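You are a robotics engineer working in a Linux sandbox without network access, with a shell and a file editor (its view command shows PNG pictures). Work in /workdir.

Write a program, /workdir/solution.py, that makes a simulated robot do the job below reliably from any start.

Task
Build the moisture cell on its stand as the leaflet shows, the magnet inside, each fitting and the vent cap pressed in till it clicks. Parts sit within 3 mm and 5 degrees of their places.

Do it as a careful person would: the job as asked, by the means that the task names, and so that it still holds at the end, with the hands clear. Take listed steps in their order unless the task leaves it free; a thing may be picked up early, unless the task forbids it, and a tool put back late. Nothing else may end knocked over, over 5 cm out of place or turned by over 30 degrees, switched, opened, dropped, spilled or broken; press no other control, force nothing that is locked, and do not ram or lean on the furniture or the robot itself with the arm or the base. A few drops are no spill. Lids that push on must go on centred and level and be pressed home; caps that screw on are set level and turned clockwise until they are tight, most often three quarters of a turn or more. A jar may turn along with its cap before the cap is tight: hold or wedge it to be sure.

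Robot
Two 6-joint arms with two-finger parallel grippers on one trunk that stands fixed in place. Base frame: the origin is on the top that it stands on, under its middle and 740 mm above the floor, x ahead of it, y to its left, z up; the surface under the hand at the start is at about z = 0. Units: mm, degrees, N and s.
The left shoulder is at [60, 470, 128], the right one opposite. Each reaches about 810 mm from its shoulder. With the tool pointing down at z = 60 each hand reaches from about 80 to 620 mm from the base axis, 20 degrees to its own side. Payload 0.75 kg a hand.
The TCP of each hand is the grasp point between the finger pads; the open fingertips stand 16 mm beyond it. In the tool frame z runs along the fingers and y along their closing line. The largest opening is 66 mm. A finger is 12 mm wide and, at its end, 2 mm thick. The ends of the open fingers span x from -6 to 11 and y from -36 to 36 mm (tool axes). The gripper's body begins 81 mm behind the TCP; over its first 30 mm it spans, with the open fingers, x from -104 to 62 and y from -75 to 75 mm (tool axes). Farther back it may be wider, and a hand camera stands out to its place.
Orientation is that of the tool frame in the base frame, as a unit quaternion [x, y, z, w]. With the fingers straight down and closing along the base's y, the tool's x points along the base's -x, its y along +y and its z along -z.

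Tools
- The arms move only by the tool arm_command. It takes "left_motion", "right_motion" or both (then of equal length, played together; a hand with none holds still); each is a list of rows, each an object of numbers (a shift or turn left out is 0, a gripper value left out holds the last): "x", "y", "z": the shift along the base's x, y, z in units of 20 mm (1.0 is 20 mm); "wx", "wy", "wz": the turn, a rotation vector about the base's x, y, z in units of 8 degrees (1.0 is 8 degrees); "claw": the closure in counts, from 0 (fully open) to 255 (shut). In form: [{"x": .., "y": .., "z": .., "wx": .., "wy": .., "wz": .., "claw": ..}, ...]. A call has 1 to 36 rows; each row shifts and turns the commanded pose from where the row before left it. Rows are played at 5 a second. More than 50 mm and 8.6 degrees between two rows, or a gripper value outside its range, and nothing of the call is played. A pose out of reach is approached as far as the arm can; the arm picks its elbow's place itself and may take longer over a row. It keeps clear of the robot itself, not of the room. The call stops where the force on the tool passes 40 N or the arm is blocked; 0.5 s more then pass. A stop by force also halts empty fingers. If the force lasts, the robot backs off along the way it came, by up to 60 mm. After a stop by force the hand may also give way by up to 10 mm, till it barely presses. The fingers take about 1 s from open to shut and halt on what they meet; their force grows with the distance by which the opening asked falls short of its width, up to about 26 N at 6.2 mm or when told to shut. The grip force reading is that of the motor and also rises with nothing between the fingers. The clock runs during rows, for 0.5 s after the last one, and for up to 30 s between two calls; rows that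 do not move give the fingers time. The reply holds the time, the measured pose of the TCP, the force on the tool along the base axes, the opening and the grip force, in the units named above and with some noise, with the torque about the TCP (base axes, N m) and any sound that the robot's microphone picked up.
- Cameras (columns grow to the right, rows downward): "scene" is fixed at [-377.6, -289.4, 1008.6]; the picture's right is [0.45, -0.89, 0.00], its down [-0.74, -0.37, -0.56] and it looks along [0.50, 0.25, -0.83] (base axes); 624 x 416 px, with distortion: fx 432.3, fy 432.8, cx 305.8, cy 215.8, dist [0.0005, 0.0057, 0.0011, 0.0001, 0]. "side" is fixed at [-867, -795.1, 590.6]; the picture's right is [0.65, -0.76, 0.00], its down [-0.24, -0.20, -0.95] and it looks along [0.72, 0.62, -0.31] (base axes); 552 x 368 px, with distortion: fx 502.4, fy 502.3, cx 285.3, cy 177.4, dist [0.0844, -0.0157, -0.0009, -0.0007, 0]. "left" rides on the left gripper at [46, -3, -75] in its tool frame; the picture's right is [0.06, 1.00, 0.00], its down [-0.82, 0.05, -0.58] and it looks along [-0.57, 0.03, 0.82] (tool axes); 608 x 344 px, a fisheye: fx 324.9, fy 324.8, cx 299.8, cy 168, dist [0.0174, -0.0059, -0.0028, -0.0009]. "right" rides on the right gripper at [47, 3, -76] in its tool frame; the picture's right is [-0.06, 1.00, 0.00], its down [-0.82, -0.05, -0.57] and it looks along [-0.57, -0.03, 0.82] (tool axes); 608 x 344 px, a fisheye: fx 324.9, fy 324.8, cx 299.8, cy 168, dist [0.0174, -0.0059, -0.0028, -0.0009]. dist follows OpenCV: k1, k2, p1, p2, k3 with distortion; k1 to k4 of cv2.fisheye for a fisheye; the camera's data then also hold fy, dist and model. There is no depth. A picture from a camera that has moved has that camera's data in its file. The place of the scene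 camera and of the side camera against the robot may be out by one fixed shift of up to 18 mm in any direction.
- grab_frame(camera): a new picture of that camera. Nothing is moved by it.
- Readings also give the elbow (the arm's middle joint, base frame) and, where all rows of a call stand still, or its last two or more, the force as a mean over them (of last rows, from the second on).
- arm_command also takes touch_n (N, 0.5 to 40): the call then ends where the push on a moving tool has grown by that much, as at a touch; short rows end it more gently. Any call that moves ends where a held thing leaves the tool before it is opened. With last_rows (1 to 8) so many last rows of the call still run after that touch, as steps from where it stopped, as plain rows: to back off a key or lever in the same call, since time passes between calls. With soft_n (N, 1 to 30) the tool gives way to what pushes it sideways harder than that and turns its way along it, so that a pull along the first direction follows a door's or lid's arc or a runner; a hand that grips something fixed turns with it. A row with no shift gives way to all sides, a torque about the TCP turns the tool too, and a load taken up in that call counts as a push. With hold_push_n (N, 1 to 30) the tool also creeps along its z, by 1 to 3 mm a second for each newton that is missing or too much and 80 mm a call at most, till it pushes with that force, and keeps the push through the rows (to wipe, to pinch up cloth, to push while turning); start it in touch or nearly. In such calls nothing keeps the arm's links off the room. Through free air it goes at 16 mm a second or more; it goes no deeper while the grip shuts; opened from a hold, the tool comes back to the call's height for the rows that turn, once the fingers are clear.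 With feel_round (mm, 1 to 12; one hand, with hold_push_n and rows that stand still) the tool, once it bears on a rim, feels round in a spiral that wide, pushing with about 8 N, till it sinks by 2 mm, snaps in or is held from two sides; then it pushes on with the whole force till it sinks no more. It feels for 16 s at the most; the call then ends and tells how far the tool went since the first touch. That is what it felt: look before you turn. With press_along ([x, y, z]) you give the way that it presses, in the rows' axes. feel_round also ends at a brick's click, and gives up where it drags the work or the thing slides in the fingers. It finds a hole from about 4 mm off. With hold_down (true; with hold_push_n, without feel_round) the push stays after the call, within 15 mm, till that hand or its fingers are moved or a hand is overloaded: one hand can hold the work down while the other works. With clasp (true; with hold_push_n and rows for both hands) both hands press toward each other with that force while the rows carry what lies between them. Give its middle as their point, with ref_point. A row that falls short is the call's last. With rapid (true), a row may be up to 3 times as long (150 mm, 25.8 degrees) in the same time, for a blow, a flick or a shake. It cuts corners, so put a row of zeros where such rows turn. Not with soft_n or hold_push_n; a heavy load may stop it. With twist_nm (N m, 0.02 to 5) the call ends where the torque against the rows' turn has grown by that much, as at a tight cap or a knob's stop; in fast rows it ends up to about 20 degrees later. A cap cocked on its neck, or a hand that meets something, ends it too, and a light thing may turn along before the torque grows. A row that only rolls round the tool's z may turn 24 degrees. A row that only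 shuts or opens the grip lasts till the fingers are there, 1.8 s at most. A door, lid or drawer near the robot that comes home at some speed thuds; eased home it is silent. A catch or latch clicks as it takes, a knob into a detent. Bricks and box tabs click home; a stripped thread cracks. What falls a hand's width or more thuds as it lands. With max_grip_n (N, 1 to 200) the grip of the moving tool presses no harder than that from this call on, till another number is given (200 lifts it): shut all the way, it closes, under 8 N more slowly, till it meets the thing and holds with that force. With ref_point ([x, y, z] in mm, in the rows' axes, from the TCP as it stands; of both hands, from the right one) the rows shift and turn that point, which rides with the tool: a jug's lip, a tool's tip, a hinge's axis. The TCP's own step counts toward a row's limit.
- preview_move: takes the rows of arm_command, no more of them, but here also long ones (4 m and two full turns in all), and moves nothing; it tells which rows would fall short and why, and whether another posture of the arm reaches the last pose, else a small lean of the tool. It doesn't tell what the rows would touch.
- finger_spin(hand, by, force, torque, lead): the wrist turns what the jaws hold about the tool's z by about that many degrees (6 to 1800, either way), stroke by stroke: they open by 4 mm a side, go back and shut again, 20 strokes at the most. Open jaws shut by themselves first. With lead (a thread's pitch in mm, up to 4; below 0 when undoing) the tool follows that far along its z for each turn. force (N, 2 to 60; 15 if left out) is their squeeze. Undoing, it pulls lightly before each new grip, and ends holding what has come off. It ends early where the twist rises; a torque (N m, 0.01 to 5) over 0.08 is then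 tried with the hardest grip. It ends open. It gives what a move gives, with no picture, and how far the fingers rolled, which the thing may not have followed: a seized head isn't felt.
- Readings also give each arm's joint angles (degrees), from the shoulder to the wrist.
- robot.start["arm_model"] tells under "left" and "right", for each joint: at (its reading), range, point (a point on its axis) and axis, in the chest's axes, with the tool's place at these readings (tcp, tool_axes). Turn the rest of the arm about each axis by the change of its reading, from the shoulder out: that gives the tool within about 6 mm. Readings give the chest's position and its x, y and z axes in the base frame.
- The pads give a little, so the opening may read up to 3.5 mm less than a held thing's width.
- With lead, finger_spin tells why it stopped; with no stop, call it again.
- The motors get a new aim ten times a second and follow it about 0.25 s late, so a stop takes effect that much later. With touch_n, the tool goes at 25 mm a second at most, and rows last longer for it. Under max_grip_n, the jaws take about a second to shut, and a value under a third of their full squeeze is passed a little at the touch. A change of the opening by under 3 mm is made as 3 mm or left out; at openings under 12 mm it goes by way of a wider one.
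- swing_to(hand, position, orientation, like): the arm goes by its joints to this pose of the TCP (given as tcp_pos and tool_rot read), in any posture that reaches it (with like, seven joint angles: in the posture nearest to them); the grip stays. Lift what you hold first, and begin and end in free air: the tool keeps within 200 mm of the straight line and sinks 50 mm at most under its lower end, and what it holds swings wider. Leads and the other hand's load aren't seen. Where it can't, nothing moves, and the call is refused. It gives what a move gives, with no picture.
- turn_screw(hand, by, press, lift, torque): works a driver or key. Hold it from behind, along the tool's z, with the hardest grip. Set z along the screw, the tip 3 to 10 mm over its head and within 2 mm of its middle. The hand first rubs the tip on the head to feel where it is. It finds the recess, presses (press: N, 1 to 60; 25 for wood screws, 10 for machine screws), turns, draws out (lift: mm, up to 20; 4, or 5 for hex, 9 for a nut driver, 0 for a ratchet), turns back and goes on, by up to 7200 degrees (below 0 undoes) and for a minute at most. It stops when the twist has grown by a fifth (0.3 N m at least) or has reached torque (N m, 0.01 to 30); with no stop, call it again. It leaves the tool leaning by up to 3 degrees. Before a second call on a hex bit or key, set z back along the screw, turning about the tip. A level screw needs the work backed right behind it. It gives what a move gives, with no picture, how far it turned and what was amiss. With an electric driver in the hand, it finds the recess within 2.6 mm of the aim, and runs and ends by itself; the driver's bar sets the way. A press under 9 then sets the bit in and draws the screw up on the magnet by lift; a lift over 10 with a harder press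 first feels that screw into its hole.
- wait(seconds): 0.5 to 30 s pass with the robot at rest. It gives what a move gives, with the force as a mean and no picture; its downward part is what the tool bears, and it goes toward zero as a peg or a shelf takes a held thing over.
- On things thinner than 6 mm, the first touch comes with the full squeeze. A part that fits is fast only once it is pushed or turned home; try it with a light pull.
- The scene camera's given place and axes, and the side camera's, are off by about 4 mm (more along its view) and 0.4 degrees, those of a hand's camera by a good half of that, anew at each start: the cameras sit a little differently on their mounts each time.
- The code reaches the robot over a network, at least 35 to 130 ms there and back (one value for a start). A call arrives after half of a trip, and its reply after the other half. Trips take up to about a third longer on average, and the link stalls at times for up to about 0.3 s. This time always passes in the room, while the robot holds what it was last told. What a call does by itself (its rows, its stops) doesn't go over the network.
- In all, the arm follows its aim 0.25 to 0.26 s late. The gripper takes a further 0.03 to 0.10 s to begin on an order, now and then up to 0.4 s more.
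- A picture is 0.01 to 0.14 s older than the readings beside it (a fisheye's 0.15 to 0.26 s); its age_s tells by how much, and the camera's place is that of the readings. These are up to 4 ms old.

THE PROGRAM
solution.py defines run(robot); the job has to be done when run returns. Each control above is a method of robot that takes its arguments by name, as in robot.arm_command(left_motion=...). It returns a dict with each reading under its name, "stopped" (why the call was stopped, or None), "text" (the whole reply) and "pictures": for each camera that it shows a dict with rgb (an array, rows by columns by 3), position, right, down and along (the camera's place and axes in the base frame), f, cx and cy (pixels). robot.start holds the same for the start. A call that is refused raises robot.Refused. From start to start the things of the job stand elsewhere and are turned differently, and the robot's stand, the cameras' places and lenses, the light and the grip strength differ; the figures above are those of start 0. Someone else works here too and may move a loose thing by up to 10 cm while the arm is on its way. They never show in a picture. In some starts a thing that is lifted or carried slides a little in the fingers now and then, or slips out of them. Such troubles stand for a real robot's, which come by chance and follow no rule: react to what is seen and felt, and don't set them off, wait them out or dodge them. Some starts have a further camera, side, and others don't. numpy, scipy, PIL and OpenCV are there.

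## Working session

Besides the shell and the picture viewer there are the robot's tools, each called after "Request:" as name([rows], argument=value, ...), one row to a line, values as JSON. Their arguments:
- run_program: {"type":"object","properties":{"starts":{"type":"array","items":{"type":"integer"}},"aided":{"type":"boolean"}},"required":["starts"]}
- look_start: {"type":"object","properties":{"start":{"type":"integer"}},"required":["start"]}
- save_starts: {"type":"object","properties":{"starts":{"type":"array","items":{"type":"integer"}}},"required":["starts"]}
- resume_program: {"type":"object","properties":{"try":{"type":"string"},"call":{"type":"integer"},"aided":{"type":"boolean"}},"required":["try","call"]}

Start 0 reads:
time_s: 0.0
left_tcp_pos: [396.3, 471.4, 291.3]
left_tool_rot: [0.0, 1.0, 0.001, -0.01]
left_ft_force: [0.5, -1.0, -0.5]
left_wrist_torque: [0.01, 0.0, 0.02]
left_opening: 66.0
left_grasp_force: 0.0
left_joint angles: [-0.2, -2.4, 0.0, 80.8, -0.1, 102.9, -0.3]
left_elbow: [107.0, 470.0, 429.8]
right_tcp_pos: [281.9, -383.1, 298.6]
right_tool_rot: [-0.001, 1.0, -0.002, -0.009]
right_ft_force: [0.4, -0.2, -0.1]
right_wrist_torque: [-0.01, -0.01, 0.01]
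right_opening: 66.0
right_grasp_force: 0.1
right_joint angles: [21.2, -20.7, 0.0, 97.5, 0.2, 104.3, 21.2]
right_elbow: [13.1, -487.9, 430.0]
chest position: [0.1, -0.1, 128.0]
chest axes: [[1.0, 0.0004, 0.0], [-0.0004, 1.0, 0.0], [0.0, 0.0, 1.0]]
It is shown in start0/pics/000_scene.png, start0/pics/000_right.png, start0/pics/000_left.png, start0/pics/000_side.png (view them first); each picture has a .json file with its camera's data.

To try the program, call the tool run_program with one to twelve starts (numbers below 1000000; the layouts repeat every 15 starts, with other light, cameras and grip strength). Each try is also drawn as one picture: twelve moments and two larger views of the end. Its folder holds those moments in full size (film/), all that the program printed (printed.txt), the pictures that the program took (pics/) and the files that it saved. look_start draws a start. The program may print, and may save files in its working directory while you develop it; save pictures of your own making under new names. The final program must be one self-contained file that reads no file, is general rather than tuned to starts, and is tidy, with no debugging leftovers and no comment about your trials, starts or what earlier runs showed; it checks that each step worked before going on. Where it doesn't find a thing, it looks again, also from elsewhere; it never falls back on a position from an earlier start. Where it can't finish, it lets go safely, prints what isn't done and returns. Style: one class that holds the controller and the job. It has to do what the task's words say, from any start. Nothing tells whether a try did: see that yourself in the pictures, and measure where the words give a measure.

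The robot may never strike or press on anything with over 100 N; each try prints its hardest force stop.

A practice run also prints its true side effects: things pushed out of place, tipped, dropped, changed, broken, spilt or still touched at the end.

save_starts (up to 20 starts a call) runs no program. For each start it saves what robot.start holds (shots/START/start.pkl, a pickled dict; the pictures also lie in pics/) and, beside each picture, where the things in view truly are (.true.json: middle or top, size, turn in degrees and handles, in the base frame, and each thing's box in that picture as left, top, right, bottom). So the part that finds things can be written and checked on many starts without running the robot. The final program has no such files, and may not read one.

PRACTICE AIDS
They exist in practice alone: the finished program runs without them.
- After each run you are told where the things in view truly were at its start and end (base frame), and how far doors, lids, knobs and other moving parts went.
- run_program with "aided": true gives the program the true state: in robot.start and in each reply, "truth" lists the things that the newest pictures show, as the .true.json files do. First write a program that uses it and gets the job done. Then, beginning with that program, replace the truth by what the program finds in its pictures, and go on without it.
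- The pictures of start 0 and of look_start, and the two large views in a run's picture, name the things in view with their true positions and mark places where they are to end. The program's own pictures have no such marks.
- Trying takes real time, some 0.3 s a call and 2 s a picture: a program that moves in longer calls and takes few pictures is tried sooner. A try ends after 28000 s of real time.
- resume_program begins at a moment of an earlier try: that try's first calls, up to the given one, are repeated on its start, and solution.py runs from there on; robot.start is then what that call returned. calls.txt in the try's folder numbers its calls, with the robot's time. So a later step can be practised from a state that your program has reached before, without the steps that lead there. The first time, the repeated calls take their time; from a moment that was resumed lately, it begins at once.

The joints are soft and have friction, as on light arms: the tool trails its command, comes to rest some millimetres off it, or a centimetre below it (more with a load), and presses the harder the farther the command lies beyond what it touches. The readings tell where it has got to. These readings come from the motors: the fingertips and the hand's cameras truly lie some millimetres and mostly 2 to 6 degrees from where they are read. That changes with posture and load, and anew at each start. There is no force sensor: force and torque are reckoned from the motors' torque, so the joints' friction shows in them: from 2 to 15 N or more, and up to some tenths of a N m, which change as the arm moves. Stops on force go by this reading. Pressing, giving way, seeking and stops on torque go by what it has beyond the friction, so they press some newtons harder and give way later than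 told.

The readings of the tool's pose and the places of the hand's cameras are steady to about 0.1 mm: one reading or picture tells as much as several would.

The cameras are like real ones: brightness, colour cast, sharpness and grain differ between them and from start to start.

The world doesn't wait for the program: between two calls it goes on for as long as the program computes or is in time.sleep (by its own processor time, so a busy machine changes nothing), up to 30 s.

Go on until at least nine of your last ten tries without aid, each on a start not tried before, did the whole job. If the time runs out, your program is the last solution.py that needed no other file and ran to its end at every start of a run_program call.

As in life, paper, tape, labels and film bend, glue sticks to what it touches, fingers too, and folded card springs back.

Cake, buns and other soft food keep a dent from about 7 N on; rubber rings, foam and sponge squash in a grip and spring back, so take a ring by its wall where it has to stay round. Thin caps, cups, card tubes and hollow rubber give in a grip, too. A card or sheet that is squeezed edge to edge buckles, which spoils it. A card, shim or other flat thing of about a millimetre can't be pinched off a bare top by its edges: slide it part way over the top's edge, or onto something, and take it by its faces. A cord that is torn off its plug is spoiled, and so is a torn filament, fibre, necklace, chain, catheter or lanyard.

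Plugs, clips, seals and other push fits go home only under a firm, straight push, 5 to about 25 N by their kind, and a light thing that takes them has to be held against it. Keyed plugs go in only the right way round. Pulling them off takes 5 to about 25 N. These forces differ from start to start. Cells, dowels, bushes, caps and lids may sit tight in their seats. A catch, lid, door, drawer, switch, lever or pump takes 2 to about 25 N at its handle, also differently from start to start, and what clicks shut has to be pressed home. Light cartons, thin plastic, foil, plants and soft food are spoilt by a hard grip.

```bash
cd /workdir; ls -laR . | head -50; nproc; free -g; python3 -c "import numpy, scipy, cv2, PIL; print(numpy.__version__, scipy.__version__, cv2.__version__, PIL.__version__)"; python3 --version
```

```text
.:
total 16
drwxr-xr-x  4 agent agent 4096 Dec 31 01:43 .
drwxr-xr-x 22 root  root  4096 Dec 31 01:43 ..
drwxr-xr-x  2 agent agent 4096 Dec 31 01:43 pics
drwxr-xr-x  3 agent agent 4096 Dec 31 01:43 start0

./pics:
total 8
drwxr-xr-x 2 agent agent 4096 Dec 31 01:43 .
drwxr-xr-x 4 agent agent 4096 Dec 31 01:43 ..

./start0:
total 12
drwxr-xr-x 3 agent agent 4096 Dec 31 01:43 .
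drwxr-xr-x 4 agent agent 4096 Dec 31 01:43 ..
drwxr-xr-x 2 agent agent 4096 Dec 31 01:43 pics

./start0/pics:
total 1260
drwxr-xr-x 2 agent agent   4096 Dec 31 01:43 .
drwxr-xr-x 3 agent agent   4096 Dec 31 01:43 ..
-rw-r--r-- 1 agent agent    271 Jan  1  1970 000_left.json
-rw-r--r-- 1 agent agent 288466 Jan  1  1970 000_left.png
-rw-r--r-- 1 agent agent    275 Jan  1  1970 000_right.json
-rw-r--r-- 1 agent agent 255740 Jan  1  1970 000_right.png
-rw-r--r-- 1 agent agent    273 Jan  1  1970 000_scene.json
-rw-r--r-- 1 agent agent 379808 Jan  1  1970 000_scene.png
-rw-r--r-- 1 agent agent    275 Jan  1  1970 000_side.json
-rw-r--r-- 1 agent agent 333720 Jan  1  1970 000_side.png
2
               total        used        free      shared  buff/cache   available
Mem:               3           0           3           0           0           3
Swap:              0           0           0
2.3.5 1.16.1 4.12.0 12.3.0
Python 3.13.15
```

View /workdir/start0/pics/000_scene.png

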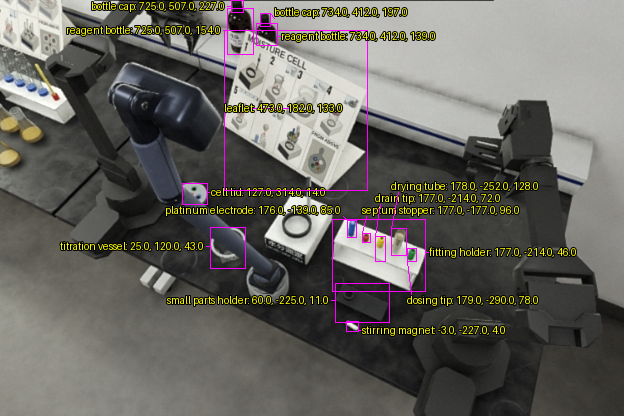

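View /workdir/start0/pics/000_right.png

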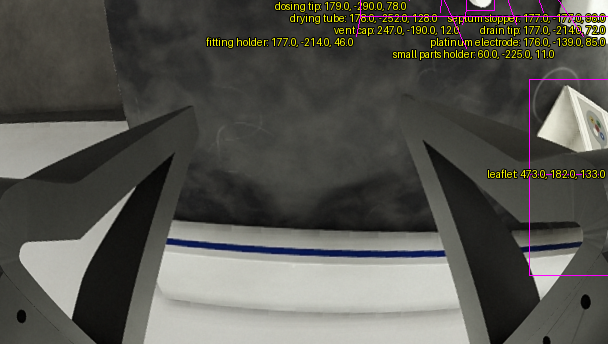

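View /workdir/start0/pics/000_left.png

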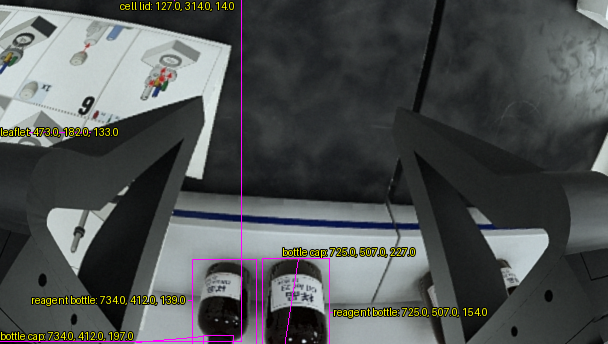

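View /workdir/start0/pics/000_side.png

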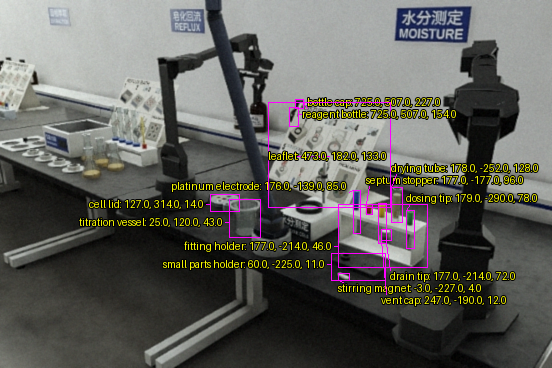

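Request:
save_starts(starts=[0,1,2,3,4,5,6,7,8,9,10,11,12,13,14])

```text
shots/0: start.pkl, pics/000_scene.true.json, pics/000_right.true.json, pics/000_left.true.json, pics/000_side.true.json
shots/1: start.pkl, pics/000_scene.true.json, pics/000_right.true.json, pics/000_left.true.json, pics/000_side.true.json
shots/2: start.pkl, pics/000_scene.true.json, pics/000_right.true.json, pics/000_left.true.json, pics/000_side.true.json
shots/3: start.pkl, pics/000_scene.true.json, pics/000_right.true.json, pics/000_left.true.json, pics/000_side.true.json
shots/4: start.pkl, pics/000_scene.true.json, pics/000_right.true.json, pics/000_left.true.json, pics/000_side.true.json
shots/5: start.pkl, pics/000_scene.true.json, pics/000_right.true.json, pics/000_left.true.json, pics/000_side.true.json
shots/6: start.pkl, pics/000_scene.true.json, pics/000_right.true.json, pics/000_left.true.json, pics/000_side.true.json
shots/7: start.pkl, pics/000_scene.true.json, pics/000_right.true.json, pics/000_left.true.json, pics/000_side.true.json
shots/8: start.pkl, pics/000_scene.true.json, pics/000_right.true.json, pics/000_left.true.json, pics/000_side.true.json
shots/9: start.pkl, pics/000_scene.true.json, pics/000_right.true.json, pics/000_left.true.json, pics/000_side.true.json
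shots/10: start.pkl, pics/000_scene.true.json, pics/000_right.true.json, pics/000_left.true.json, pics/000_side.true.json
shots/11: start.pkl, pics/000_scene.true.json, pics/000_right.true.json, pics/000_left.true.json, pics/000_side.true.json
shots/12: start.pkl, pics/000_scene.true.json, pics/000_right.true.json, pics/000_left.true.json, pics/000_side.true.json
shots/13: start.pkl, pics/000_scene.true.json, pics/000_right.true.json, pics/000_left.true.json, pics/000_side.true.json
shots/14: start.pkl, pics/000_scene.true.json, pics/000_right.true.json, pics/000_left.true.json, pics/000_side.true.json
```

```bash
cd /workdir; cat start0/pics/*.json; ls -R shots | head -40; cat shots/0/pics/*scene*.true.json
```

```text
{"position": [351.1, 468.5, 368.3], "right": [-0.059, 0.9982, 0.004], "down": [0.8282, 0.0466, 0.5584], "along": [0.5572, 0.0362, -0.8296], "f": 324.9, "cx": 299.8, "cy": 168.0, "fy": 324.8, "dist": [0.0174, -0.0059, -0.0028, -0.0009], "model": "fisheye", "age_s": 0.204}{"position": [234.7, -380.2, 374.8], "right": [0.0586, 0.9983, -0.0042], "down": [0.8269, -0.0462, 0.5604], "along": [0.5592, -0.0363, -0.8282], "f": 324.9, "cx": 299.8, "cy": 168.0, "fy": 324.8, "dist": [0.0174, -0.0059, -0.0028, -0.0009], "model": "fisheye", "age_s": 0.21}{"position": [-377.6, -289.4, 1008.6], "right": [0.4477, -0.8942, 0.0], "down": [-0.741, -0.371, -0.5597], "along": [0.5005, 0.2506, -0.8287], "f": 432.3, "cx": 305.8, "cy": 215.8, "fy": 432.8, "dist": [0.0005, 0.0057, 0.0011, 0.0001, 0], "model": "radial", "age_s": 0.027}{"position": [-867.0, -795.1, 590.6], "right": [0.6534, -0.757, 0.0], "down": [-0.2362, -0.2039, -0.9501], "along": [0.7192, 0.6208, -0.312], "f": 502.4, "cx": 285.3, "cy": 177.4, "fy": 502.3, "dist": [0.0844, -0.0157, -0.0009, -0.0007, 0], "model":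 "radial", "age_s": 0.038}shots:
0
1
10
11
12
13
14
2
3
4
5
6
7
8
9

shots/0:
pics
start.pkl

shots/0/pics:
000_left.json
000_left.png
000_left.true.json
000_right.json
000_right.png
000_right.true.json
000_scene.json
000_scene.png
000_scene.true.json
000_side.json
000_side.png
000_side.true.json

shots/1:
pics
start.pkl

shots/1/pics:
{"time_s": 0.0, "things": [{"name": "titration vessel", "centre": [25.0, 120.0, 43.0], "size": [82.0, 82.0, 86.0], "yaw": 48.0, "tilt": 0, "foot_top_z": [0.0, 86.0], "box": [210, 227, 245, 268]}, {"name": "cell lid", "centre": [127.0, 314.0, 14.0], "size": [90.0, 125.0, 27.0], "yaw": 144.0, "tilt": 0, "foot_top_z": [0.0, 27.0], "box": [182, 183, 207, 204]}, {"name": "stirring magnet", "centre": [-3.0, -227.0, 4.0], "size": [30.0, 8.0, 8.0], "yaw": -98.0, "tilt": 0, "foot_top_z": [0.0, 8.0], "box": [346, 321, 358, 331]}, {"name": "septum stopper", "centre": [177.0, -177.0, 96.0], "size": [16.0, 16.0, 32.0], "yaw": 91.0, "tilt": 0, "foot_top_z": [80.0, 112.0], "box": [362, 233, 370, 242]}, {"name": "dosing tip", "centre": [179.0, -290.0, 78.0], "size": [16.0, 16.0, 96.0], "yaw": 91.0, "tilt": 0, "foot_top_z": [30.0, 126.0], "box": [407, 248, 416, 261]}, {"name": "drain tip", "centre": [177.0, -214.0, 72.0], "size": [16.0, 16.0, 108.0], "yaw": 91.0, "tilt": 0, "foot_top_z": [18.0, 126.0], "box": [375, 236, 385, 261]}, {"name": "platinum electrode", "centre": [176.0, -139.0, 85.0], "size": [16.0, 16.0, 118.0], "yaw": 91.0, "tilt": 0, "foot_top_z": [26.0, 144.0], "box": [347, 220, 356, 237]}, {"name": "drying tube", "centre": [178.0, -252.0, 128.0], "size": [22.0, 22.0, 96.0], "yaw": 91.0, "tilt": 0, "foot_top_z": [80.0, 176.0], "box": [391, 228, 406, 255]}, {"name": "vent cap", "centre": [247.0, -190.0, 12.0], "size": [24.0, 24.0, 23.0], "yaw":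 150.0, "tilt": 0, "foot_top_z": [0.0, 23.0]}, {"name": "fitting holder", "centre": [177.0, -214.0, 46.0], "size": [210.0, 70.0, 92.0], "yaw": -89.0, "tilt": 0, "foot_top_z": [0.0, 92.0], "box": [332, 219, 425, 291]}, {"name": "bottle cap", "centre": [725.0, 507.0, 227.0], "size": [34.0, 34.0, 27.0], "yaw": -93.0, "tilt": 0, "foot_top_z": [213.0, 240.0], "box": [231, 0, 243, 12]}, {"name": "bottle cap", "centre": [734.0, 412.0, 197.0], "size": [29.0, 29.0, 27.0], "yaw": -71.0, "tilt": 0, "foot_top_z": [183.0, 210.0], "box": [260, 13, 270, 26]}, {"name": "leaflet", "centre": [473.0, 182.0, 133.0], "size": [420.0, 193.0, 265.0], "yaw": -102.0, "tilt": 0, "foot_top_z": [0.0, 265.0], "box": [224, 30, 367, 190]}, {"name": "reagent bottle", "centre": [725.0, 507.0, 154.0], "size": [80.0, 80.0, 167.0], "yaw": -93.0, "tilt": 0, "foot_top_z": [70.0, 237.0], "box": [227, 8, 253, 54]}, {"name": "reagent bottle", "centre": [734.0, 412.0, 139.0], "size": [68.0, 68.0, 137.0], "yaw": -71.0, "tilt": 0, "foot_top_z": [70.0, 207.0], "box": [256, 23, 277, 45]}, {"name": "small parts holder", "centre": [60.0, -225.0, 11.0], "size": [120.0, 50.0, 22.0], "yaw": -90.0, "tilt": 0, "foot_top_z": [0.0, 22.0], "box": [335, 283, 389, 322]}]}
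```

```bash
cd /workdir; cat > dumptruth.py <<'E'
import json,glob,sys,pickle
for s in range(15):
    seen={}
    for f in sorted(glob.glob(f'shots/{s}/pics/*.true.json')):
        for t in json.load(open(f))['things']:
            seen[(t['name'],tuple(t['centre']))]=t
    print('start',s, sorted(x.split('/')[-1] for x in glob.glob(f'shots/{s}/pics/*.png')))
    for k,t in sorted(seen.items()):
        if 'bottle' in t['name']: continue
        print('  ',t['name'],t['centre'],t['size'],t['yaw'],t['tilt'],{a:b for a,b in t.items() if a not in('name','centre','size','yaw','tilt','box','foot_top_z')})
E
python3 dumptruth.py; python3 -c "
import pickle
s=pickle.load(open('shots/0/start.pkl','rb'))
for k,v in s.items():
    if k=='pictures': print({a:{c:(d if c!='rgb' else d.shape) for c,d in b.items()} for a,b in v.items()})
    else: print(k,repr(v))
"
```

```text
start 0 ['000_left.png', '000_right.png', '000_scene.png', '000_side.png']
   cell lid [127.0, 314.0, 14.0] [90.0, 125.0, 27.0] 144.0 0 {}
   dosing tip [179.0, -290.0, 78.0] [16.0, 16.0, 96.0] 91.0 0 {}
   drain tip [177.0, -214.0, 72.0] [16.0, 16.0, 108.0] 91.0 0 {}
   drying tube [178.0, -252.0, 128.0] [22.0, 22.0, 96.0] 91.0 0 {}
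   fitting holder [177.0, -214.0, 46.0] [210.0, 70.0, 92.0] -89.0 0 {}
   leaflet [473.0, 182.0, 133.0] [420.0, 193.0, 265.0] -102.0 0 {}
   platinum electrode [176.0, -139.0, 85.0] [16.0, 16.0, 118.0] 91.0 0 {}
   septum stopper [177.0, -177.0, 96.0] [16.0, 16.0, 32.0] 91.0 0 {}
   small parts holder [60.0, -225.0, 11.0] [120.0, 50.0, 22.0] -90.0 0 {}
   stirring magnet [-3.0, -227.0, 4.0] [30.0, 8.0, 8.0] -98.0 0 {}
   titration vessel [25.0, 120.0, 43.0] [82.0, 82.0, 86.0] 48.0 0 {}
   vent cap [247.0, -190.0, 12.0] [24.0, 24.0, 23.0] 150.0 0 {}
start 1 ['000_left.png', '000_right.png', '000_scene.png', '000_side.png']
   cell lid [39.0, 287.0, 14.0] [90.0, 125.0, 27.0] 179.0 0 {}
   dosing tip [153.0, -306.0, 78.0] [16.0, 16.0, 96.0] 82.0 0 {}
   drain tip [163.0, -231.0, 72.0] [16.0, 16.0, 108.0] 82.0 0 {}
   drying tube [158.0, -269.0, 128.0] [22.0, 22.0, 96.0] 82.0 0 {}
   fitting holder [163.0, -231.0, 46.0] [210.0, 70.0, 92.0] -98.0 0 {}
   leaflet [451.0, 220.0, 133.0] [420.0, 193.0, 265.0] -70.0 0 {}
   platinum electrode [174.0, -157.0, 85.0] [16.0, 16.0, 118.0] 82.0 0 {}
   septum stopper [169.0, -194.0, 96.0] [16.0, 16.0, 32.0] 82.0 0 {}
   small parts holder [60.0, -225.0, 11.0] [120.0, 50.0, 22.0] -90.0 0 {}
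   stirring magnet [-3.0, -192.0, 4.0] [30.0, 8.0, 8.0] 91.0 0 {}
   titration vessel [162.0, 133.0, 43.0] [82.0, 82.0, 86.0] -59.0 0 {}
   vent cap [246.0, -259.0, 12.0] [24.0, 24.0, 23.0] 63.0 0 {}
start 2 ['000_left.png', '000_right.png', '000_scene.png', '000_side.png']
   cell lid [121.0, 284.0, 14.0] [90.0, 125.0, 27.0] -100.0 0 {}
   dosing tip [225.0, -379.0, 78.0] [16.0, 16.0, 96.0] 121.0 0 {}
   drain tip [186.0, -314.0, 72.0] [16.0, 16.0, 108.0] 121.0 0 {}
   drying tube [205.0, -346.0, 128.0] [22.0, 22.0, 96.0] 121.0 0 {}
   fitting holder [186.0, -314.0, 46.0] [210.0, 70.0, 92.0] -59.0 0 {}
   leaflet [405.0, 223.0, 133.0] [420.0, 193.0, 265.0] -83.0 0 {}
   platinum electrode [147.0, -249.0, 85.0] [16.0, 16.0, 118.0] 121.0 0 {}
   septum stopper [167.0, -282.0, 96.0] [16.0, 16.0, 32.0] 121.0 0 {}
   small parts holder [33.0, -260.0, 11.0] [120.0, 50.0, 22.0] -59.0 0 {}
   stirring magnet [18.0, -260.0, 16.0] [30.0, 8.0, 8.0] -174.0 0 {}
   titration vessel [127.0, 130.0, 43.0] [82.0, 82.0, 86.0] -23.0 0 {}
   vent cap [92.0, -145.0, 12.0] [24.0, 24.0, 23.0] -86.0 0 {}
start 3 ['000_left.png', '000_right.png', '000_scene.png', '000_side.png']
   cell lid [88.0, 263.0, 14.0] [90.0, 125.0, 27.0] -171.0 0 {}
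   dosing tip [184.0, -361.0, 78.0] [16.0, 16.0, 96.0] 90.0 0 {}
   drain tip [184.0, -285.0, 72.0] [16.0, 16.0, 108.0] 90.0 0 {}
   drying tube [184.0, -323.0, 128.0] [22.0, 22.0, 96.0] 90.0 0 {}
   fitting holder [184.0, -285.0, 46.0] [210.0, 70.0, 92.0] -90.0 0 {}
   leaflet [438.0, 256.0, 133.0] [420.0, 193.0, 265.0] -102.0 0 {}
   platinum electrode [184.0, -210.0, 85.0] [16.0, 16.0, 118.0] 90.0 0 {}
   septum stopper [184.0, -248.0, 96.0] [16.0, 16.0, 32.0] 90.0 0 {}
   small parts holder [60.0, -225.0, 11.0] [120.0, 50.0, 22.0] -90.0 0 {}
   stirring magnet [141.0, -131.0, 4.0] [30.0, 8.0, 8.0] -152.0 0 {}
   titration vessel [215.0, 139.0, 43.0] [82.0, 82.0, 86.0] -148.0 0 {}
   vent cap [255.0, -379.0, 12.0] [24.0, 24.0, 23.0] -142.0 0 {}
start 4 ['000_left.png', '000_right.png', '000_scene.png', '000_side.png']
   bath thermometer [240.0, 805.0, 101.0] [18.0, 18.0, 181.0] 90.0 0 {}
   cell lid [56.0, 131.0, 14.0] [90.0, 125.0, 27.0] -3.0 0 {}
   dosing tip [231.0, -412.0, 78.0] [16.0, 16.0, 96.0] 69.0 0 {}
   drain tip [258.0, -341.0, 72.0] [16.0, 16.0, 108.0] 69.0 0 {}
   drying tube [244.0, -376.0, 128.0] [22.0, 22.0, 96.0] 69.0 0 {}
   fitting holder [258.0, -341.0, 46.0] [210.0, 70.0, 92.0] -111.0 0 {}
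   leaflet [410.0, 145.0, 133.0] [420.0, 193.0, 265.0] -87.0 0 {}
   platinum electrode [284.0, -271.0, 85.0] [16.0, 16.0, 118.0] 69.0 0 {}
   septum stopper [271.0, -306.0, 96.0] [16.0, 16.0, 32.0] 69.0 0 {}
   small parts holder [-1.0, -196.0, 11.0] [120.0, 50.0, 22.0] -116.0 0 {}
   stirring magnet [127.0, -215.0, 4.0] [30.0, 8.0, 8.0] -37.0 0 {}
   titration vessel [182.0, 51.0, 43.0] [82.0, 82.0, 86.0] -141.0 0 {}
   vent cap [61.0, -158.0, 12.0] [24.0, 24.0, 23.0] -132.0 0 {}
start 5 ['000_left.png', '000_right.png', '000_scene.png', '000_side.png']
   cell lid [258.0, 297.0, 14.0] [90.0, 125.0, 27.0] -42.0 0 {}
   dosing tip [194.0, -193.0, 78.0] [16.0, 16.0, 96.0] 61.0 0 {}
   drain tip [231.0, -126.0, 72.0] [16.0, 16.0, 108.0] 61.0 0 {}
   drying tube [213.0, -160.0, 128.0] [22.0, 22.0, 96.0] 61.0 0 {}
   fitting holder [231.0, -126.0, 46.0] [210.0, 70.0, 92.0] -119.0 0 {}
   leaflet [500.0, 303.0, 133.0] [420.0, 193.0, 265.0] -92.0 0 {}
   platinum electrode [268.0, -61.0, 85.0] [16.0, 16.0, 118.0] 61.0 0 {}
   septum stopper [249.0, -94.0, 96.0] [16.0, 16.0, 32.0] 61.0 0 {}
   stirring magnet [163.0, -325.0, 4.0] [30.0, 8.0, 8.0] 131.0 0 {}
   titration vessel [21.0, 297.0, 43.0] [82.0, 82.0, 86.0] -169.0 0 {}
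   vent cap [37.0, -228.0, 12.0] [24.0, 24.0, 23.0] 179.0 0 {}
start 6 ['000_left.png', '000_right.png', '000_scene.png', '000_side.png']
   cell lid [6.0, 208.0, 14.0] [90.0, 125.0, 27.0] -90.0 0 {}
   dosing tip [320.0, -263.0, 78.0] [16.0, 16.0, 96.0] 124.0 0 {}
   drain tip [278.0, -200.0, 72.0] [16.0, 16.0, 108.0] 124.0 0 {}
   drying tube [299.0, -231.0, 128.0] [22.0, 22.0, 96.0] 124.0 0 {}
   fitting holder [278.0, -200.0, 46.0] [210.0, 70.0, 92.0] -56.0 0 {}
   leaflet [357.0, 359.0, 133.0] [420.0, 193.0, 265.0] -101.0 0 {}
   platinum electrode [235.0, -138.0, 85.0] [16.0, 16.0, 118.0] 124.0 0 {}
   septum stopper [257.0, -169.0, 96.0] [16.0, 16.0, 32.0] 124.0 0 {}
   small parts holder [77.0, -280.0, 11.0] [120.0, 50.0, 22.0] -119.0 0 {}
   stirring magnet [88.0, -323.0, 4.0] [30.0, 8.0, 8.0] 68.0 0 {}
   titration vessel [148.0, 192.0, 43.0] [82.0, 82.0, 86.0] 121.0 0 {}
   vent cap [20.0, -135.0, 12.0] [24.0, 24.0, 23.0] -36.0 0 {}
start 7 ['000_left.png', '000_right.png', '000_scene.png', '000_side.png']
   cell lid [244.0, 306.0, 14.0] [90.0, 125.0, 27.0] -61.0 0 {}
   dosing tip [155.0, -158.0, 78.0] [16.0, 16.0, 96.0] 58.0 0 {}
   drain tip [196.0, -93.0, 72.0] [16.0, 16.0, 108.0] 58.0 0 {}
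   drying tube [176.0, -125.0, 128.0] [22.0, 22.0, 96.0] 58.0 0 {}
   fitting holder [196.0, -93.0, 46.0] [210.0, 70.0, 92.0] -122.0 0 {}
   leaflet [459.0, 374.0, 133.0] [420.0, 193.0, 265.0] -96.0 0 {}
   platinum electrode [236.0, -30.0, 85.0] [16.0, 16.0, 118.0] 58.0 0 {}
   septum stopper [216.0, -62.0, 96.0] [16.0, 16.0, 32.0] 58.0 0 {}
   small parts holder [60.0, -125.0, 11.0] [120.0, 50.0, 22.0] -90.0 0 {}
   stirring magnet [11.0, -225.0, 4.0] [30.0, 8.0, 8.0] -99.0 0 {}
   titration vessel [20.0, 243.0, 43.0] [82.0, 82.0, 86.0] -99.0 0 {}
   vent cap [265.0, -238.0, 12.0] [24.0, 24.0, 23.0] 127.0 0 {}
start 8 ['000_left.png', '000_right.png', '000_scene.png', '000_side.png']
   cell lid [9.0, 169.0, 14.0] [90.0, 125.0, 27.0] -164.0 0 {}
   dosing tip [156.0, -264.0, 78.0] [16.0, 16.0, 96.0] 59.0 0 {}
   drain tip [196.0, -199.0, 72.0] [16.0, 16.0, 108.0] 59.0 0 {}
   drying tube [176.0, -231.0, 128.0] [22.0, 22.0, 96.0] 59.0 0 {}
   fitting holder [196.0, -199.0, 46.0] [210.0, 70.0, 92.0] -121.0 0 {}
   leaflet [369.0, 376.0, 133.0] [420.0, 193.0, 265.0] -87.0 0 {}
   platinum electrode [234.0, -135.0, 85.0] [16.0, 16.0, 118.0] 59.0 0 {}
   septum stopper [215.0, -167.0, 96.0] [16.0, 16.0, 32.0] 59.0 0 {}
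   small parts holder [60.0, -125.0, 11.0] [120.0, 50.0, 22.0] -90.0 0 {}
   stirring magnet [234.0, -3.0, 4.0] [30.0, 8.0, 8.0] -56.0 0 {}
   titration vessel [133.0, 314.0, 43.0] [82.0, 82.0, 86.0] 20.0 0 {}
   vent cap [124.0, -22.0, 12.0] [24.0, 24.0, 23.0] -155.0 0 {}
start 9 ['000_left.png', '000_right.png', '000_scene.png', '000_side.png']
   cell lid [8.0, 252.0, 14.0] [90.0, 125.0, 27.0] -168.0 0 {}
   dosing tip [278.0, -272.0, 78.0] [16.0, 16.0, 96.0] 87.0 0 {}
   drain tip [281.0, -196.0, 72.0] [16.0, 16.0, 108.0] 87.0 0 {}
   drying tube [280.0, -234.0, 128.0] [22.0, 22.0, 96.0] 87.0 0 {}
   fitting holder [281.0, -196.0, 46.0] [210.0, 70.0, 92.0] -93.0 0 {}
   leaflet [399.0, 366.0, 133.0] [420.0, 193.0, 265.0] -81.0 0 {}
   platinum electrode [285.0, -121.0, 85.0] [16.0, 16.0, 118.0] 87.0 0 {}
   septum stopper [283.0, -159.0, 96.0] [16.0, 16.0, 32.0] 87.0 0 {}
   small parts holder [60.0, -125.0, 11.0] [120.0, 50.0, 22.0] -90.0 0 {}
   stirring magnet [190.0, -88.0, 4.0] [30.0, 8.0, 8.0] -72.0 0 {}
   titration vessel [187.0, 239.0, 43.0] [82.0, 82.0, 86.0] -62.0 0 {}
   vent cap [1.0, -168.0, 12.0] [24.0, 24.0, 23.0] -42.0 0 {}
start 10 ['000_left.png', '000_right.png', '000_scene.png', '000_side.png']
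   cell lid [59.0, 262.0, 14.0] [90.0, 125.0, 27.0] 3.0 0 {}
   dosing tip [137.0, -220.0, 78.0] [16.0, 16.0, 96.0] 87.0 0 {}
   drain tip [141.0, -144.0, 72.0] [16.0, 16.0, 108.0] 87.0 0 {}
   drying tube [139.0, -182.0, 128.0] [22.0, 22.0, 96.0] 87.0 0 {}
   fitting holder [141.0, -144.0, 46.0] [210.0, 70.0, 92.0] -93.0 0 {}
   leaflet [420.0, 293.0, 133.0] [420.0, 193.0, 265.0] -102.0 0 {}
   platinum electrode [146.0, -69.0, 85.0] [16.0, 16.0, 118.0] 87.0 0 {}
   septum stopper [144.0, -107.0, 96.0] [16.0, 16.0, 32.0] 87.0 0 {}
   small parts holder [60.0, -125.0, 11.0] [120.0, 50.0, 22.0] -90.0 0 {}
   stirring magnet [2.0, -328.0, 4.0] [30.0, 8.0, 8.0] -16.0 0 {}
   titration vessel [206.0, 239.0, 43.0] [82.0, 82.0, 86.0] -3.0 0 {}
   vent cap [270.0, -96.0, 12.0] [24.0, 24.0, 23.0] 118.0 0 {}
start 11 ['000_left.png', '000_right.png', '000_scene.png', '000_side.png']
   cell lid [191.0, 340.0, 14.0] [90.0, 125.0, 27.0] -5.0 0 {}
   dosing tip [239.0, -367.0, 78.0] [16.0, 16.0, 96.0] 66.0 0 {}
   drain tip [269.0, -297.0, 72.0] [16.0, 16.0, 108.0] 66.0 0 {}
   drying tube [254.0, -332.0, 128.0] [22.0, 22.0, 96.0] 66.0 0 {}
   fitting holder [269.0, -297.0, 46.0] [210.0, 70.0, 92.0] -114.0 0 {}
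   leaflet [414.0, 169.0, 133.0] [420.0, 193.0, 265.0] -81.0 0 {}
   platinum electrode [299.0, -228.0, 85.0] [16.0, 16.0, 118.0] 66.0 0 {}
   septum stopper [284.0, -263.0, 96.0] [16.0, 16.0, 32.0] 66.0 0 {}
   stirring magnet [227.0, -125.0, 4.0] [30.0, 8.0, 8.0] -10.0 0 {}
   titration vessel [157.0, 168.0, 43.0] [82.0, 82.0, 86.0] -180.0 0 {}
   vent cap [234.0, -86.0, 12.0] [24.0, 24.0, 23.0] -71.0 0 {}
start 12 ['000_left.png', '000_right.png', '000_scene.png', '000_side.png']
   cell lid [18.0, 287.0, 14.0] [90.0, 125.0, 27.0] -97.0 0 {}
   dosing tip [308.0, -257.0, 78.0] [16.0, 16.0, 96.0] 129.0 0 {}
   drain tip [260.0, -198.0, 72.0] [16.0, 16.0, 108.0] 129.0 0 {}
   drying tube [284.0, -227.0, 128.0] [22.0, 22.0, 96.0] 129.0 0 {}
   fitting holder [260.0, -198.0, 46.0] [210.0, 70.0, 92.0] -51.0 0 {}
   leaflet [446.0, 258.0, 133.0] [420.0, 193.0, 265.0] -107.0 0 {}
   platinum electrode [213.0, -139.0, 85.0] [16.0, 16.0, 118.0] 129.0 0 {}
   septum stopper [237.0, -169.0, 96.0] [16.0, 16.0, 32.0] 129.0 0 {}
   small parts holder [60.0, -125.0, 11.0] [120.0, 50.0, 22.0] -90.0 0 {}
   stirring magnet [122.0, -171.0, 4.0] [30.0, 8.0, 8.0] -111.0 0 {}
   titration vessel [220.0, 287.0, 43.0] [82.0, 82.0, 86.0] 105.0 0 {}
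   vent cap [56.0, -242.0, 12.0] [24.0, 24.0, 23.0] 92.0 0 {}
start 13 ['000_left.png', '000_right.png', '000_scene.png', '000_side.png']
   cell lid [114.0, 313.0, 14.0] [90.0, 125.0, 27.0] -90.0 0 {}
   dosing tip [232.0, -369.0, 78.0] [16.0, 16.0, 96.0] 77.0 0 {}
   drain tip [249.0, -295.0, 72.0] [16.0, 16.0, 108.0] 77.0 0 {}
   drying tube [240.0, -332.0, 128.0] [22.0, 22.0, 96.0] 77.0 0 {}
   fitting holder [249.0, -295.0, 46.0] [210.0, 70.0, 92.0] -103.0 0 {}
   leaflet [421.0, 201.0, 133.0] [420.0, 193.0, 265.0] -104.0 0 {}
   platinum electrode [266.0, -221.0, 85.0] [16.0, 16.0, 118.0] 77.0 0 {}
   septum stopper [257.0, -258.0, 96.0] [16.0, 16.0, 32.0] 77.0 0 {}
   stirring magnet [38.0, -115.0, 4.0] [30.0, 8.0, 8.0] -1.0 180 {}
   titration vessel [196.0, 165.0, 43.0] [82.0, 82.0, 86.0] 122.0 0 {}
   vent cap [187.0, -81.0, 12.0] [24.0, 24.0, 23.0] 108.0 0 {}
start 14 ['000_left.png', '000_right.png', '000_scene.png', '000_side.png']
   cell lid [228.0, 442.0, 14.0] [90.0, 125.0, 27.0] -6.0 0 {}
   dosing tip [171.0, -212.0, 78.0] [16.0, 16.0, 96.0] 79.0 0 {}
   drain tip [185.0, -138.0, 72.0] [16.0, 16.0, 108.0] 79.0 0 {}
   drying tube [178.0, -175.0, 128.0] [22.0, 22.0, 96.0] 79.0 0 {}
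   fitting holder [185.0, -138.0, 46.0] [210.0, 70.0, 92.0] -101.0 0 {}
   leaflet [449.0, 393.0, 133.0] [420.0, 193.0, 265.0] -97.0 0 {}
   platinum electrode [200.0, -64.0, 85.0] [16.0, 16.0, 118.0] 79.0 0 {}
   septum stopper [192.0, -102.0, 96.0] [16.0, 16.0, 32.0] 79.0 0 {}
   small parts holder [60.0, -125.0, 11.0] [120.0, 50.0, 22.0] -90.0 0 {}
   stirring magnet [390.0, -85.0, 4.0] [30.0, 8.0, 8.0] -42.0 0 {}
   titration vessel [21.0, 241.0, 43.0] [82.0, 82.0, 86.0] -177.0 0 {}
   vent cap [138.0, 192.0, 12.0] [24.0, 24.0, 23.0] -141.0 0 {}
stopped None
text 'time_s: 0.0\nleft_tcp_pos: [396.3, 471.4, 291.3]\nleft_tool_rot: [0.0, 1.0, 0.001, -0.01]\nleft_ft_force: [0.5, -1.0, -0.5]\nleft_wrist_torque: [0.01, 0.0, 0.02]\nleft_opening: 66.0\nleft_grasp_force: 0.0\nleft_joint angles: [-0.2, -2.4, 0.0, 80.8, -0.1, 102.9, -0.3]\nleft_elbow: [107.0, 470.0, 429.8]\nright_tcp_pos: [281.9, -383.1, 298.6]\nright_tool_rot: [-0.001, 1.0, -0.002, -0.009]\nright_ft_force: [0.4, -0.2, -0.1]\nright_wrist_torque: [-0.01, -0.01, 0.01]\nright_opening: 66.0\nright_grasp_force: 0.1\nright_joint angles: [21.2, -20.7, 0.0, 97.5, 0.2, 104.3, 21.2]\nright_elbow: [13.1, -487.9, 430.0]\nchest position: [0.1, -0.1, 128.0]\nchest axes: [[1.0, 0.0004, 0.0], [-0.0004, 1.0, 0.0], [0.0, 0.0, 1.0]]'
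time_s 0.0
left_tcp_pos [396.3, 471.4, 291.3]
left_tool_rot [0.0, 1.0, 0.001, -0.01]
left_ft_force [0.5, -1.0, -0.5]
left_wrist_torque [0.01, 0.0, 0.02]
left_opening 66.0
left_grasp_force 0.0
left_joint angles [-0.2, -2.4, 0.0, 80.8, -0.1, 102.9, -0.3]
left_elbow [107.0, 470.0, 429.8]
right_tcp_pos [281.9, -383.1, 298.6]
right_tool_rot [-0.001, 1.0, -0.002, -0.009]
right_ft_force [0.4, -0.2, -0.1]
right_wrist_torque [-0.01, -0.01, 0.01]
right_opening 66.0
right_grasp_force 0.1
right_joint angles [21.2, -20.7, 0.0, 97.5, 0.2, 104.3, 21.2]
right_elbow [13.1, -487.9, 430.0]
chest position [0.1, -0.1, 128.0]
chest axes [[1.0, 0.0004, 0.0], [-0.0004, 1.0, 0.0], [0.0, 0.0, 1.0]]
{'scene': {'position': array([-377.6, -289.4, 1008.6]), 'right': array([ 0.4477, -0.8942,  0.    ]), 'down': array([-0.741 , -0.371 , -0.5597]), 'along': array([ 0.5005,  0.2506, -0.8287]), 'f': 432.3, 'cx': 305.8, 'cy': 215.8, 'fy': 432.8, 'dist': array([0.0005, 0.0057, 0.0011, 0.0001, 0.    ]), 'model': 'radial', 'age_s': 0.027, 'rgb': (416, 624, 3)}, 'right': {'position': array([ 234.7, -380.2,  374.8]), 'right': array([ 0.0586,  0.9983, -0.0042]), 'down': array([ 0.8269, -0.0462,  0.5604]), 'along': array([ 0.5592, -0.0363, -0.8282]), 'f': 324.9, 'cx': 299.8, 'cy': 168.0, 'fy': 324.8, 'dist': array([ 0.0174, -0.0059, -0.0028, -0.0009]), 'model': 'fisheye', 'age_s': 0.21, 'rgb': (344, 608, 3)}, 'left': {'position': array([351.1, 468.5, 368.3]), 'right': array([-0.059 ,  0.9982,  0.004 ]), 'down': array([0.8282, 0.0466, 0.5584]), 'along': array([ 0.5572,  0.0362, -0.8296]), 'f': 324.9, 'cx': 299.8, 'cy': 168.0, 'fy': 324.8, 'dist': array([ 0.0174, -0.0059, -0.0028, -0.0009]), 'model': 'fisheye', 'age_s': 0.204, 'rgb': (344, 608, 3)}, 'side': {'position': array([-867. , -795.1,  590.6]), 'right': array([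 0.6534, -0.757 ,  0.    ]), 'down': array([-0.2362, -0.2039, -0.9501]), 'along': array([ 0.7192,  0.6208, -0.312 ]), 'f': 502.4, 'cx': 285.3, 'cy': 177.4, 'fy': 502.3, 'dist': array([ 0.0844, -0.0157, -0.0009, -0.0007,  0.    ]), 'model': 'radial', 'age_s': 0.038, 'rgb': (368, 552, 3)}}
arm_model {'left': {'at': [-0.18, -2.44, 0.0, 80.75, -0.13, 102.88, -0.31], 'range': [[-175.0, 175.0], [-104.0, 70.0], [0.0, 0.0], [2.0, 178.0], [-175.0, 175.0], [-105.0, 126.0], [-175.0, 175.0]], 'point': [[60.0, 470.0, -48.0], [60.0, 470.0, 0.0], [60.0, 470.0, 0.0], [106.7, 470.1, 302.3], [302.6, 470.8, 342.8], [400.5, 471.1, 363.1], [398.3, 471.3, 258.3]], 'axis': [[0.0, 0.0, -1.0], [-0.0031, 1.0, 0.0], [0.0, 0.0, 0.0], [-0.0031, 1.0, 0.0], [-0.9793, -0.0031, -0.2025], [-0.0036, 1.0, 0.0022], [0.0209, -0.0021, 0.9998]], 'slides': [False, False, False, False, False, False, False], 'tcp': [396.4, 471.5, 163.3], 'tool_axes': [[-0.9998, 0.0011, 0.0201], [0.0011, 1.0, 0.0021], [-0.0201, 0.0021, -0.9998]]}, 'right': {'at': [21.22, -20.69, 0.0, 97.46, 0.21, 104.29, 21.17], 'range': [[-175.0, 175.0], [-104.0, 70.0], [0.0, 0.0], [2.0, 178.0], [-175.0, 175.0], [-105.0, 126.0], [-175.0, 175.0]], 'point': [[60.0, -470.0, -48.0], [60.0, -470.0, 0.0], [60.0, -470.0, 0.0], [13.1, -488.2, 301.7], [194.6, -417.7, 347.5], [285.4, -382.5, 370.3], [283.4, -382.8, 265.6]], 'axis': [[0.0, 0.0, 1.0], [-0.3619, 0.9322, 0.0], [0.0, 0.0, 0.0], [-0.3619, 0.9322, 0.0], [0.9075, 0.3523, 0.2287], [-0.3627, 0.9319, 0.0036], [-0.0187, -0.0034, -0.9998]], 'slides': [False, False, False, False, False, False, False], 'tcp': [281.7, -383.2, 170.6], 'tool_axes': [[-0.9998, -0.001, 0.0179], [-0.001, 1.0, -0.0034], [-0.0179, -0.0034, -0.9998]]}}
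```

Request:
look_start(start=1)

```text
time_s: 0.0
left_tcp_pos: [300.0, 471.4, 323.9]
left_tool_rot: [-0.001, 1.0, -0.001, -0.008]
left_ft_force: [-0.3, 0.6, 0.4]
left_wrist_torque: [-0.03, -0.02, -0.04]
left_opening: 66.0
left_grasp_force: 0.1
left_joint angles: [-0.4, -19.1, 0.0, 91.1, 0.1, 108.9, -0.4]
left_elbow: [18.0, 470.0, 431.0]
right_tcp_pos: [264.2, -395.8, 324.4]
right_tool_rot: [0.0, 1.0, -0.003, -0.006]
right_ft_force: [0.3, 0.0, 0.0]
right_wrist_torque: [0.01, 0.01, 0.01]
right_opening: 66.0
right_grasp_force: 0.1
right_joint angles: [20.1, -23.3, 0.0, 94.4, -0.1, 109.7, 20.0]
right_elbow: [-0.2, -492.0, 427.0]
chest position: [-0.1, -0.2, 128.1]
chest axes: [[1.0, 0.0004, 0.0], [-0.0004, 1.0, 0.0], [0.0, 0.0, 1.0]]
pictures: runs/002_start1/pics/000_scene.png, runs/002_start1/pics/000_right.png, runs/002_start1/pics/000_left.png, runs/002_start1/pics/000_side.png
```

```bash
cd /workdir; mkdir -p v; cat > mont.py <<'E'
import sys
from PIL import Image, ImageDraw
def mont(files,out,cols=2,scale=1.0,crop=None):
    ims=[]
    for f in files:
        im=Image.open(f).convert('RGB')
        if crop: im=im.crop(crop)
        im=im.resize((int(im.width*scale),int(im.height*scale)),Image.LANCZOS)
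        ImageDraw.Draw(im).text((3,3),'/'.join(f.split('/')[-3:]),fill=(255,255,0))
        ims.append(im)
    w=max(i.width for i in ims);h=max(i.height for i in ims)
    rows=(len(ims)+cols-1)//cols
    M=Image.new('RGB',(w*cols,h*rows))
    for k,i in enumerate(ims): M.paste(i,((k%cols)*w,(k//cols)*h))
    M.save(out)
if __name__=='__main__':
    import argparse
    p=argparse.ArgumentParser();p.add_argument('files',nargs='+');p.add_argument('-o',default='v/m.png');p.add_argument('-c',type=int,default=2);p.add_argument('-s',type=float,default=1);p.add_argument('--crop',default=None)
    a=p.parse_args()
    mont(a.files,a.o,a.c,a.s,tuple(map(int,a.crop.split(','))) if a.crop else None)
E
python3 mont.py shots/0/pics/000_scene.png -c 1 -s 3 -o v/a.png; python3 mont.py shots/{1,2,3,4,5,6}/pics/000_scene.png -c 2 -s 1.4 -o v/b.png
```

```text
(no output)
```

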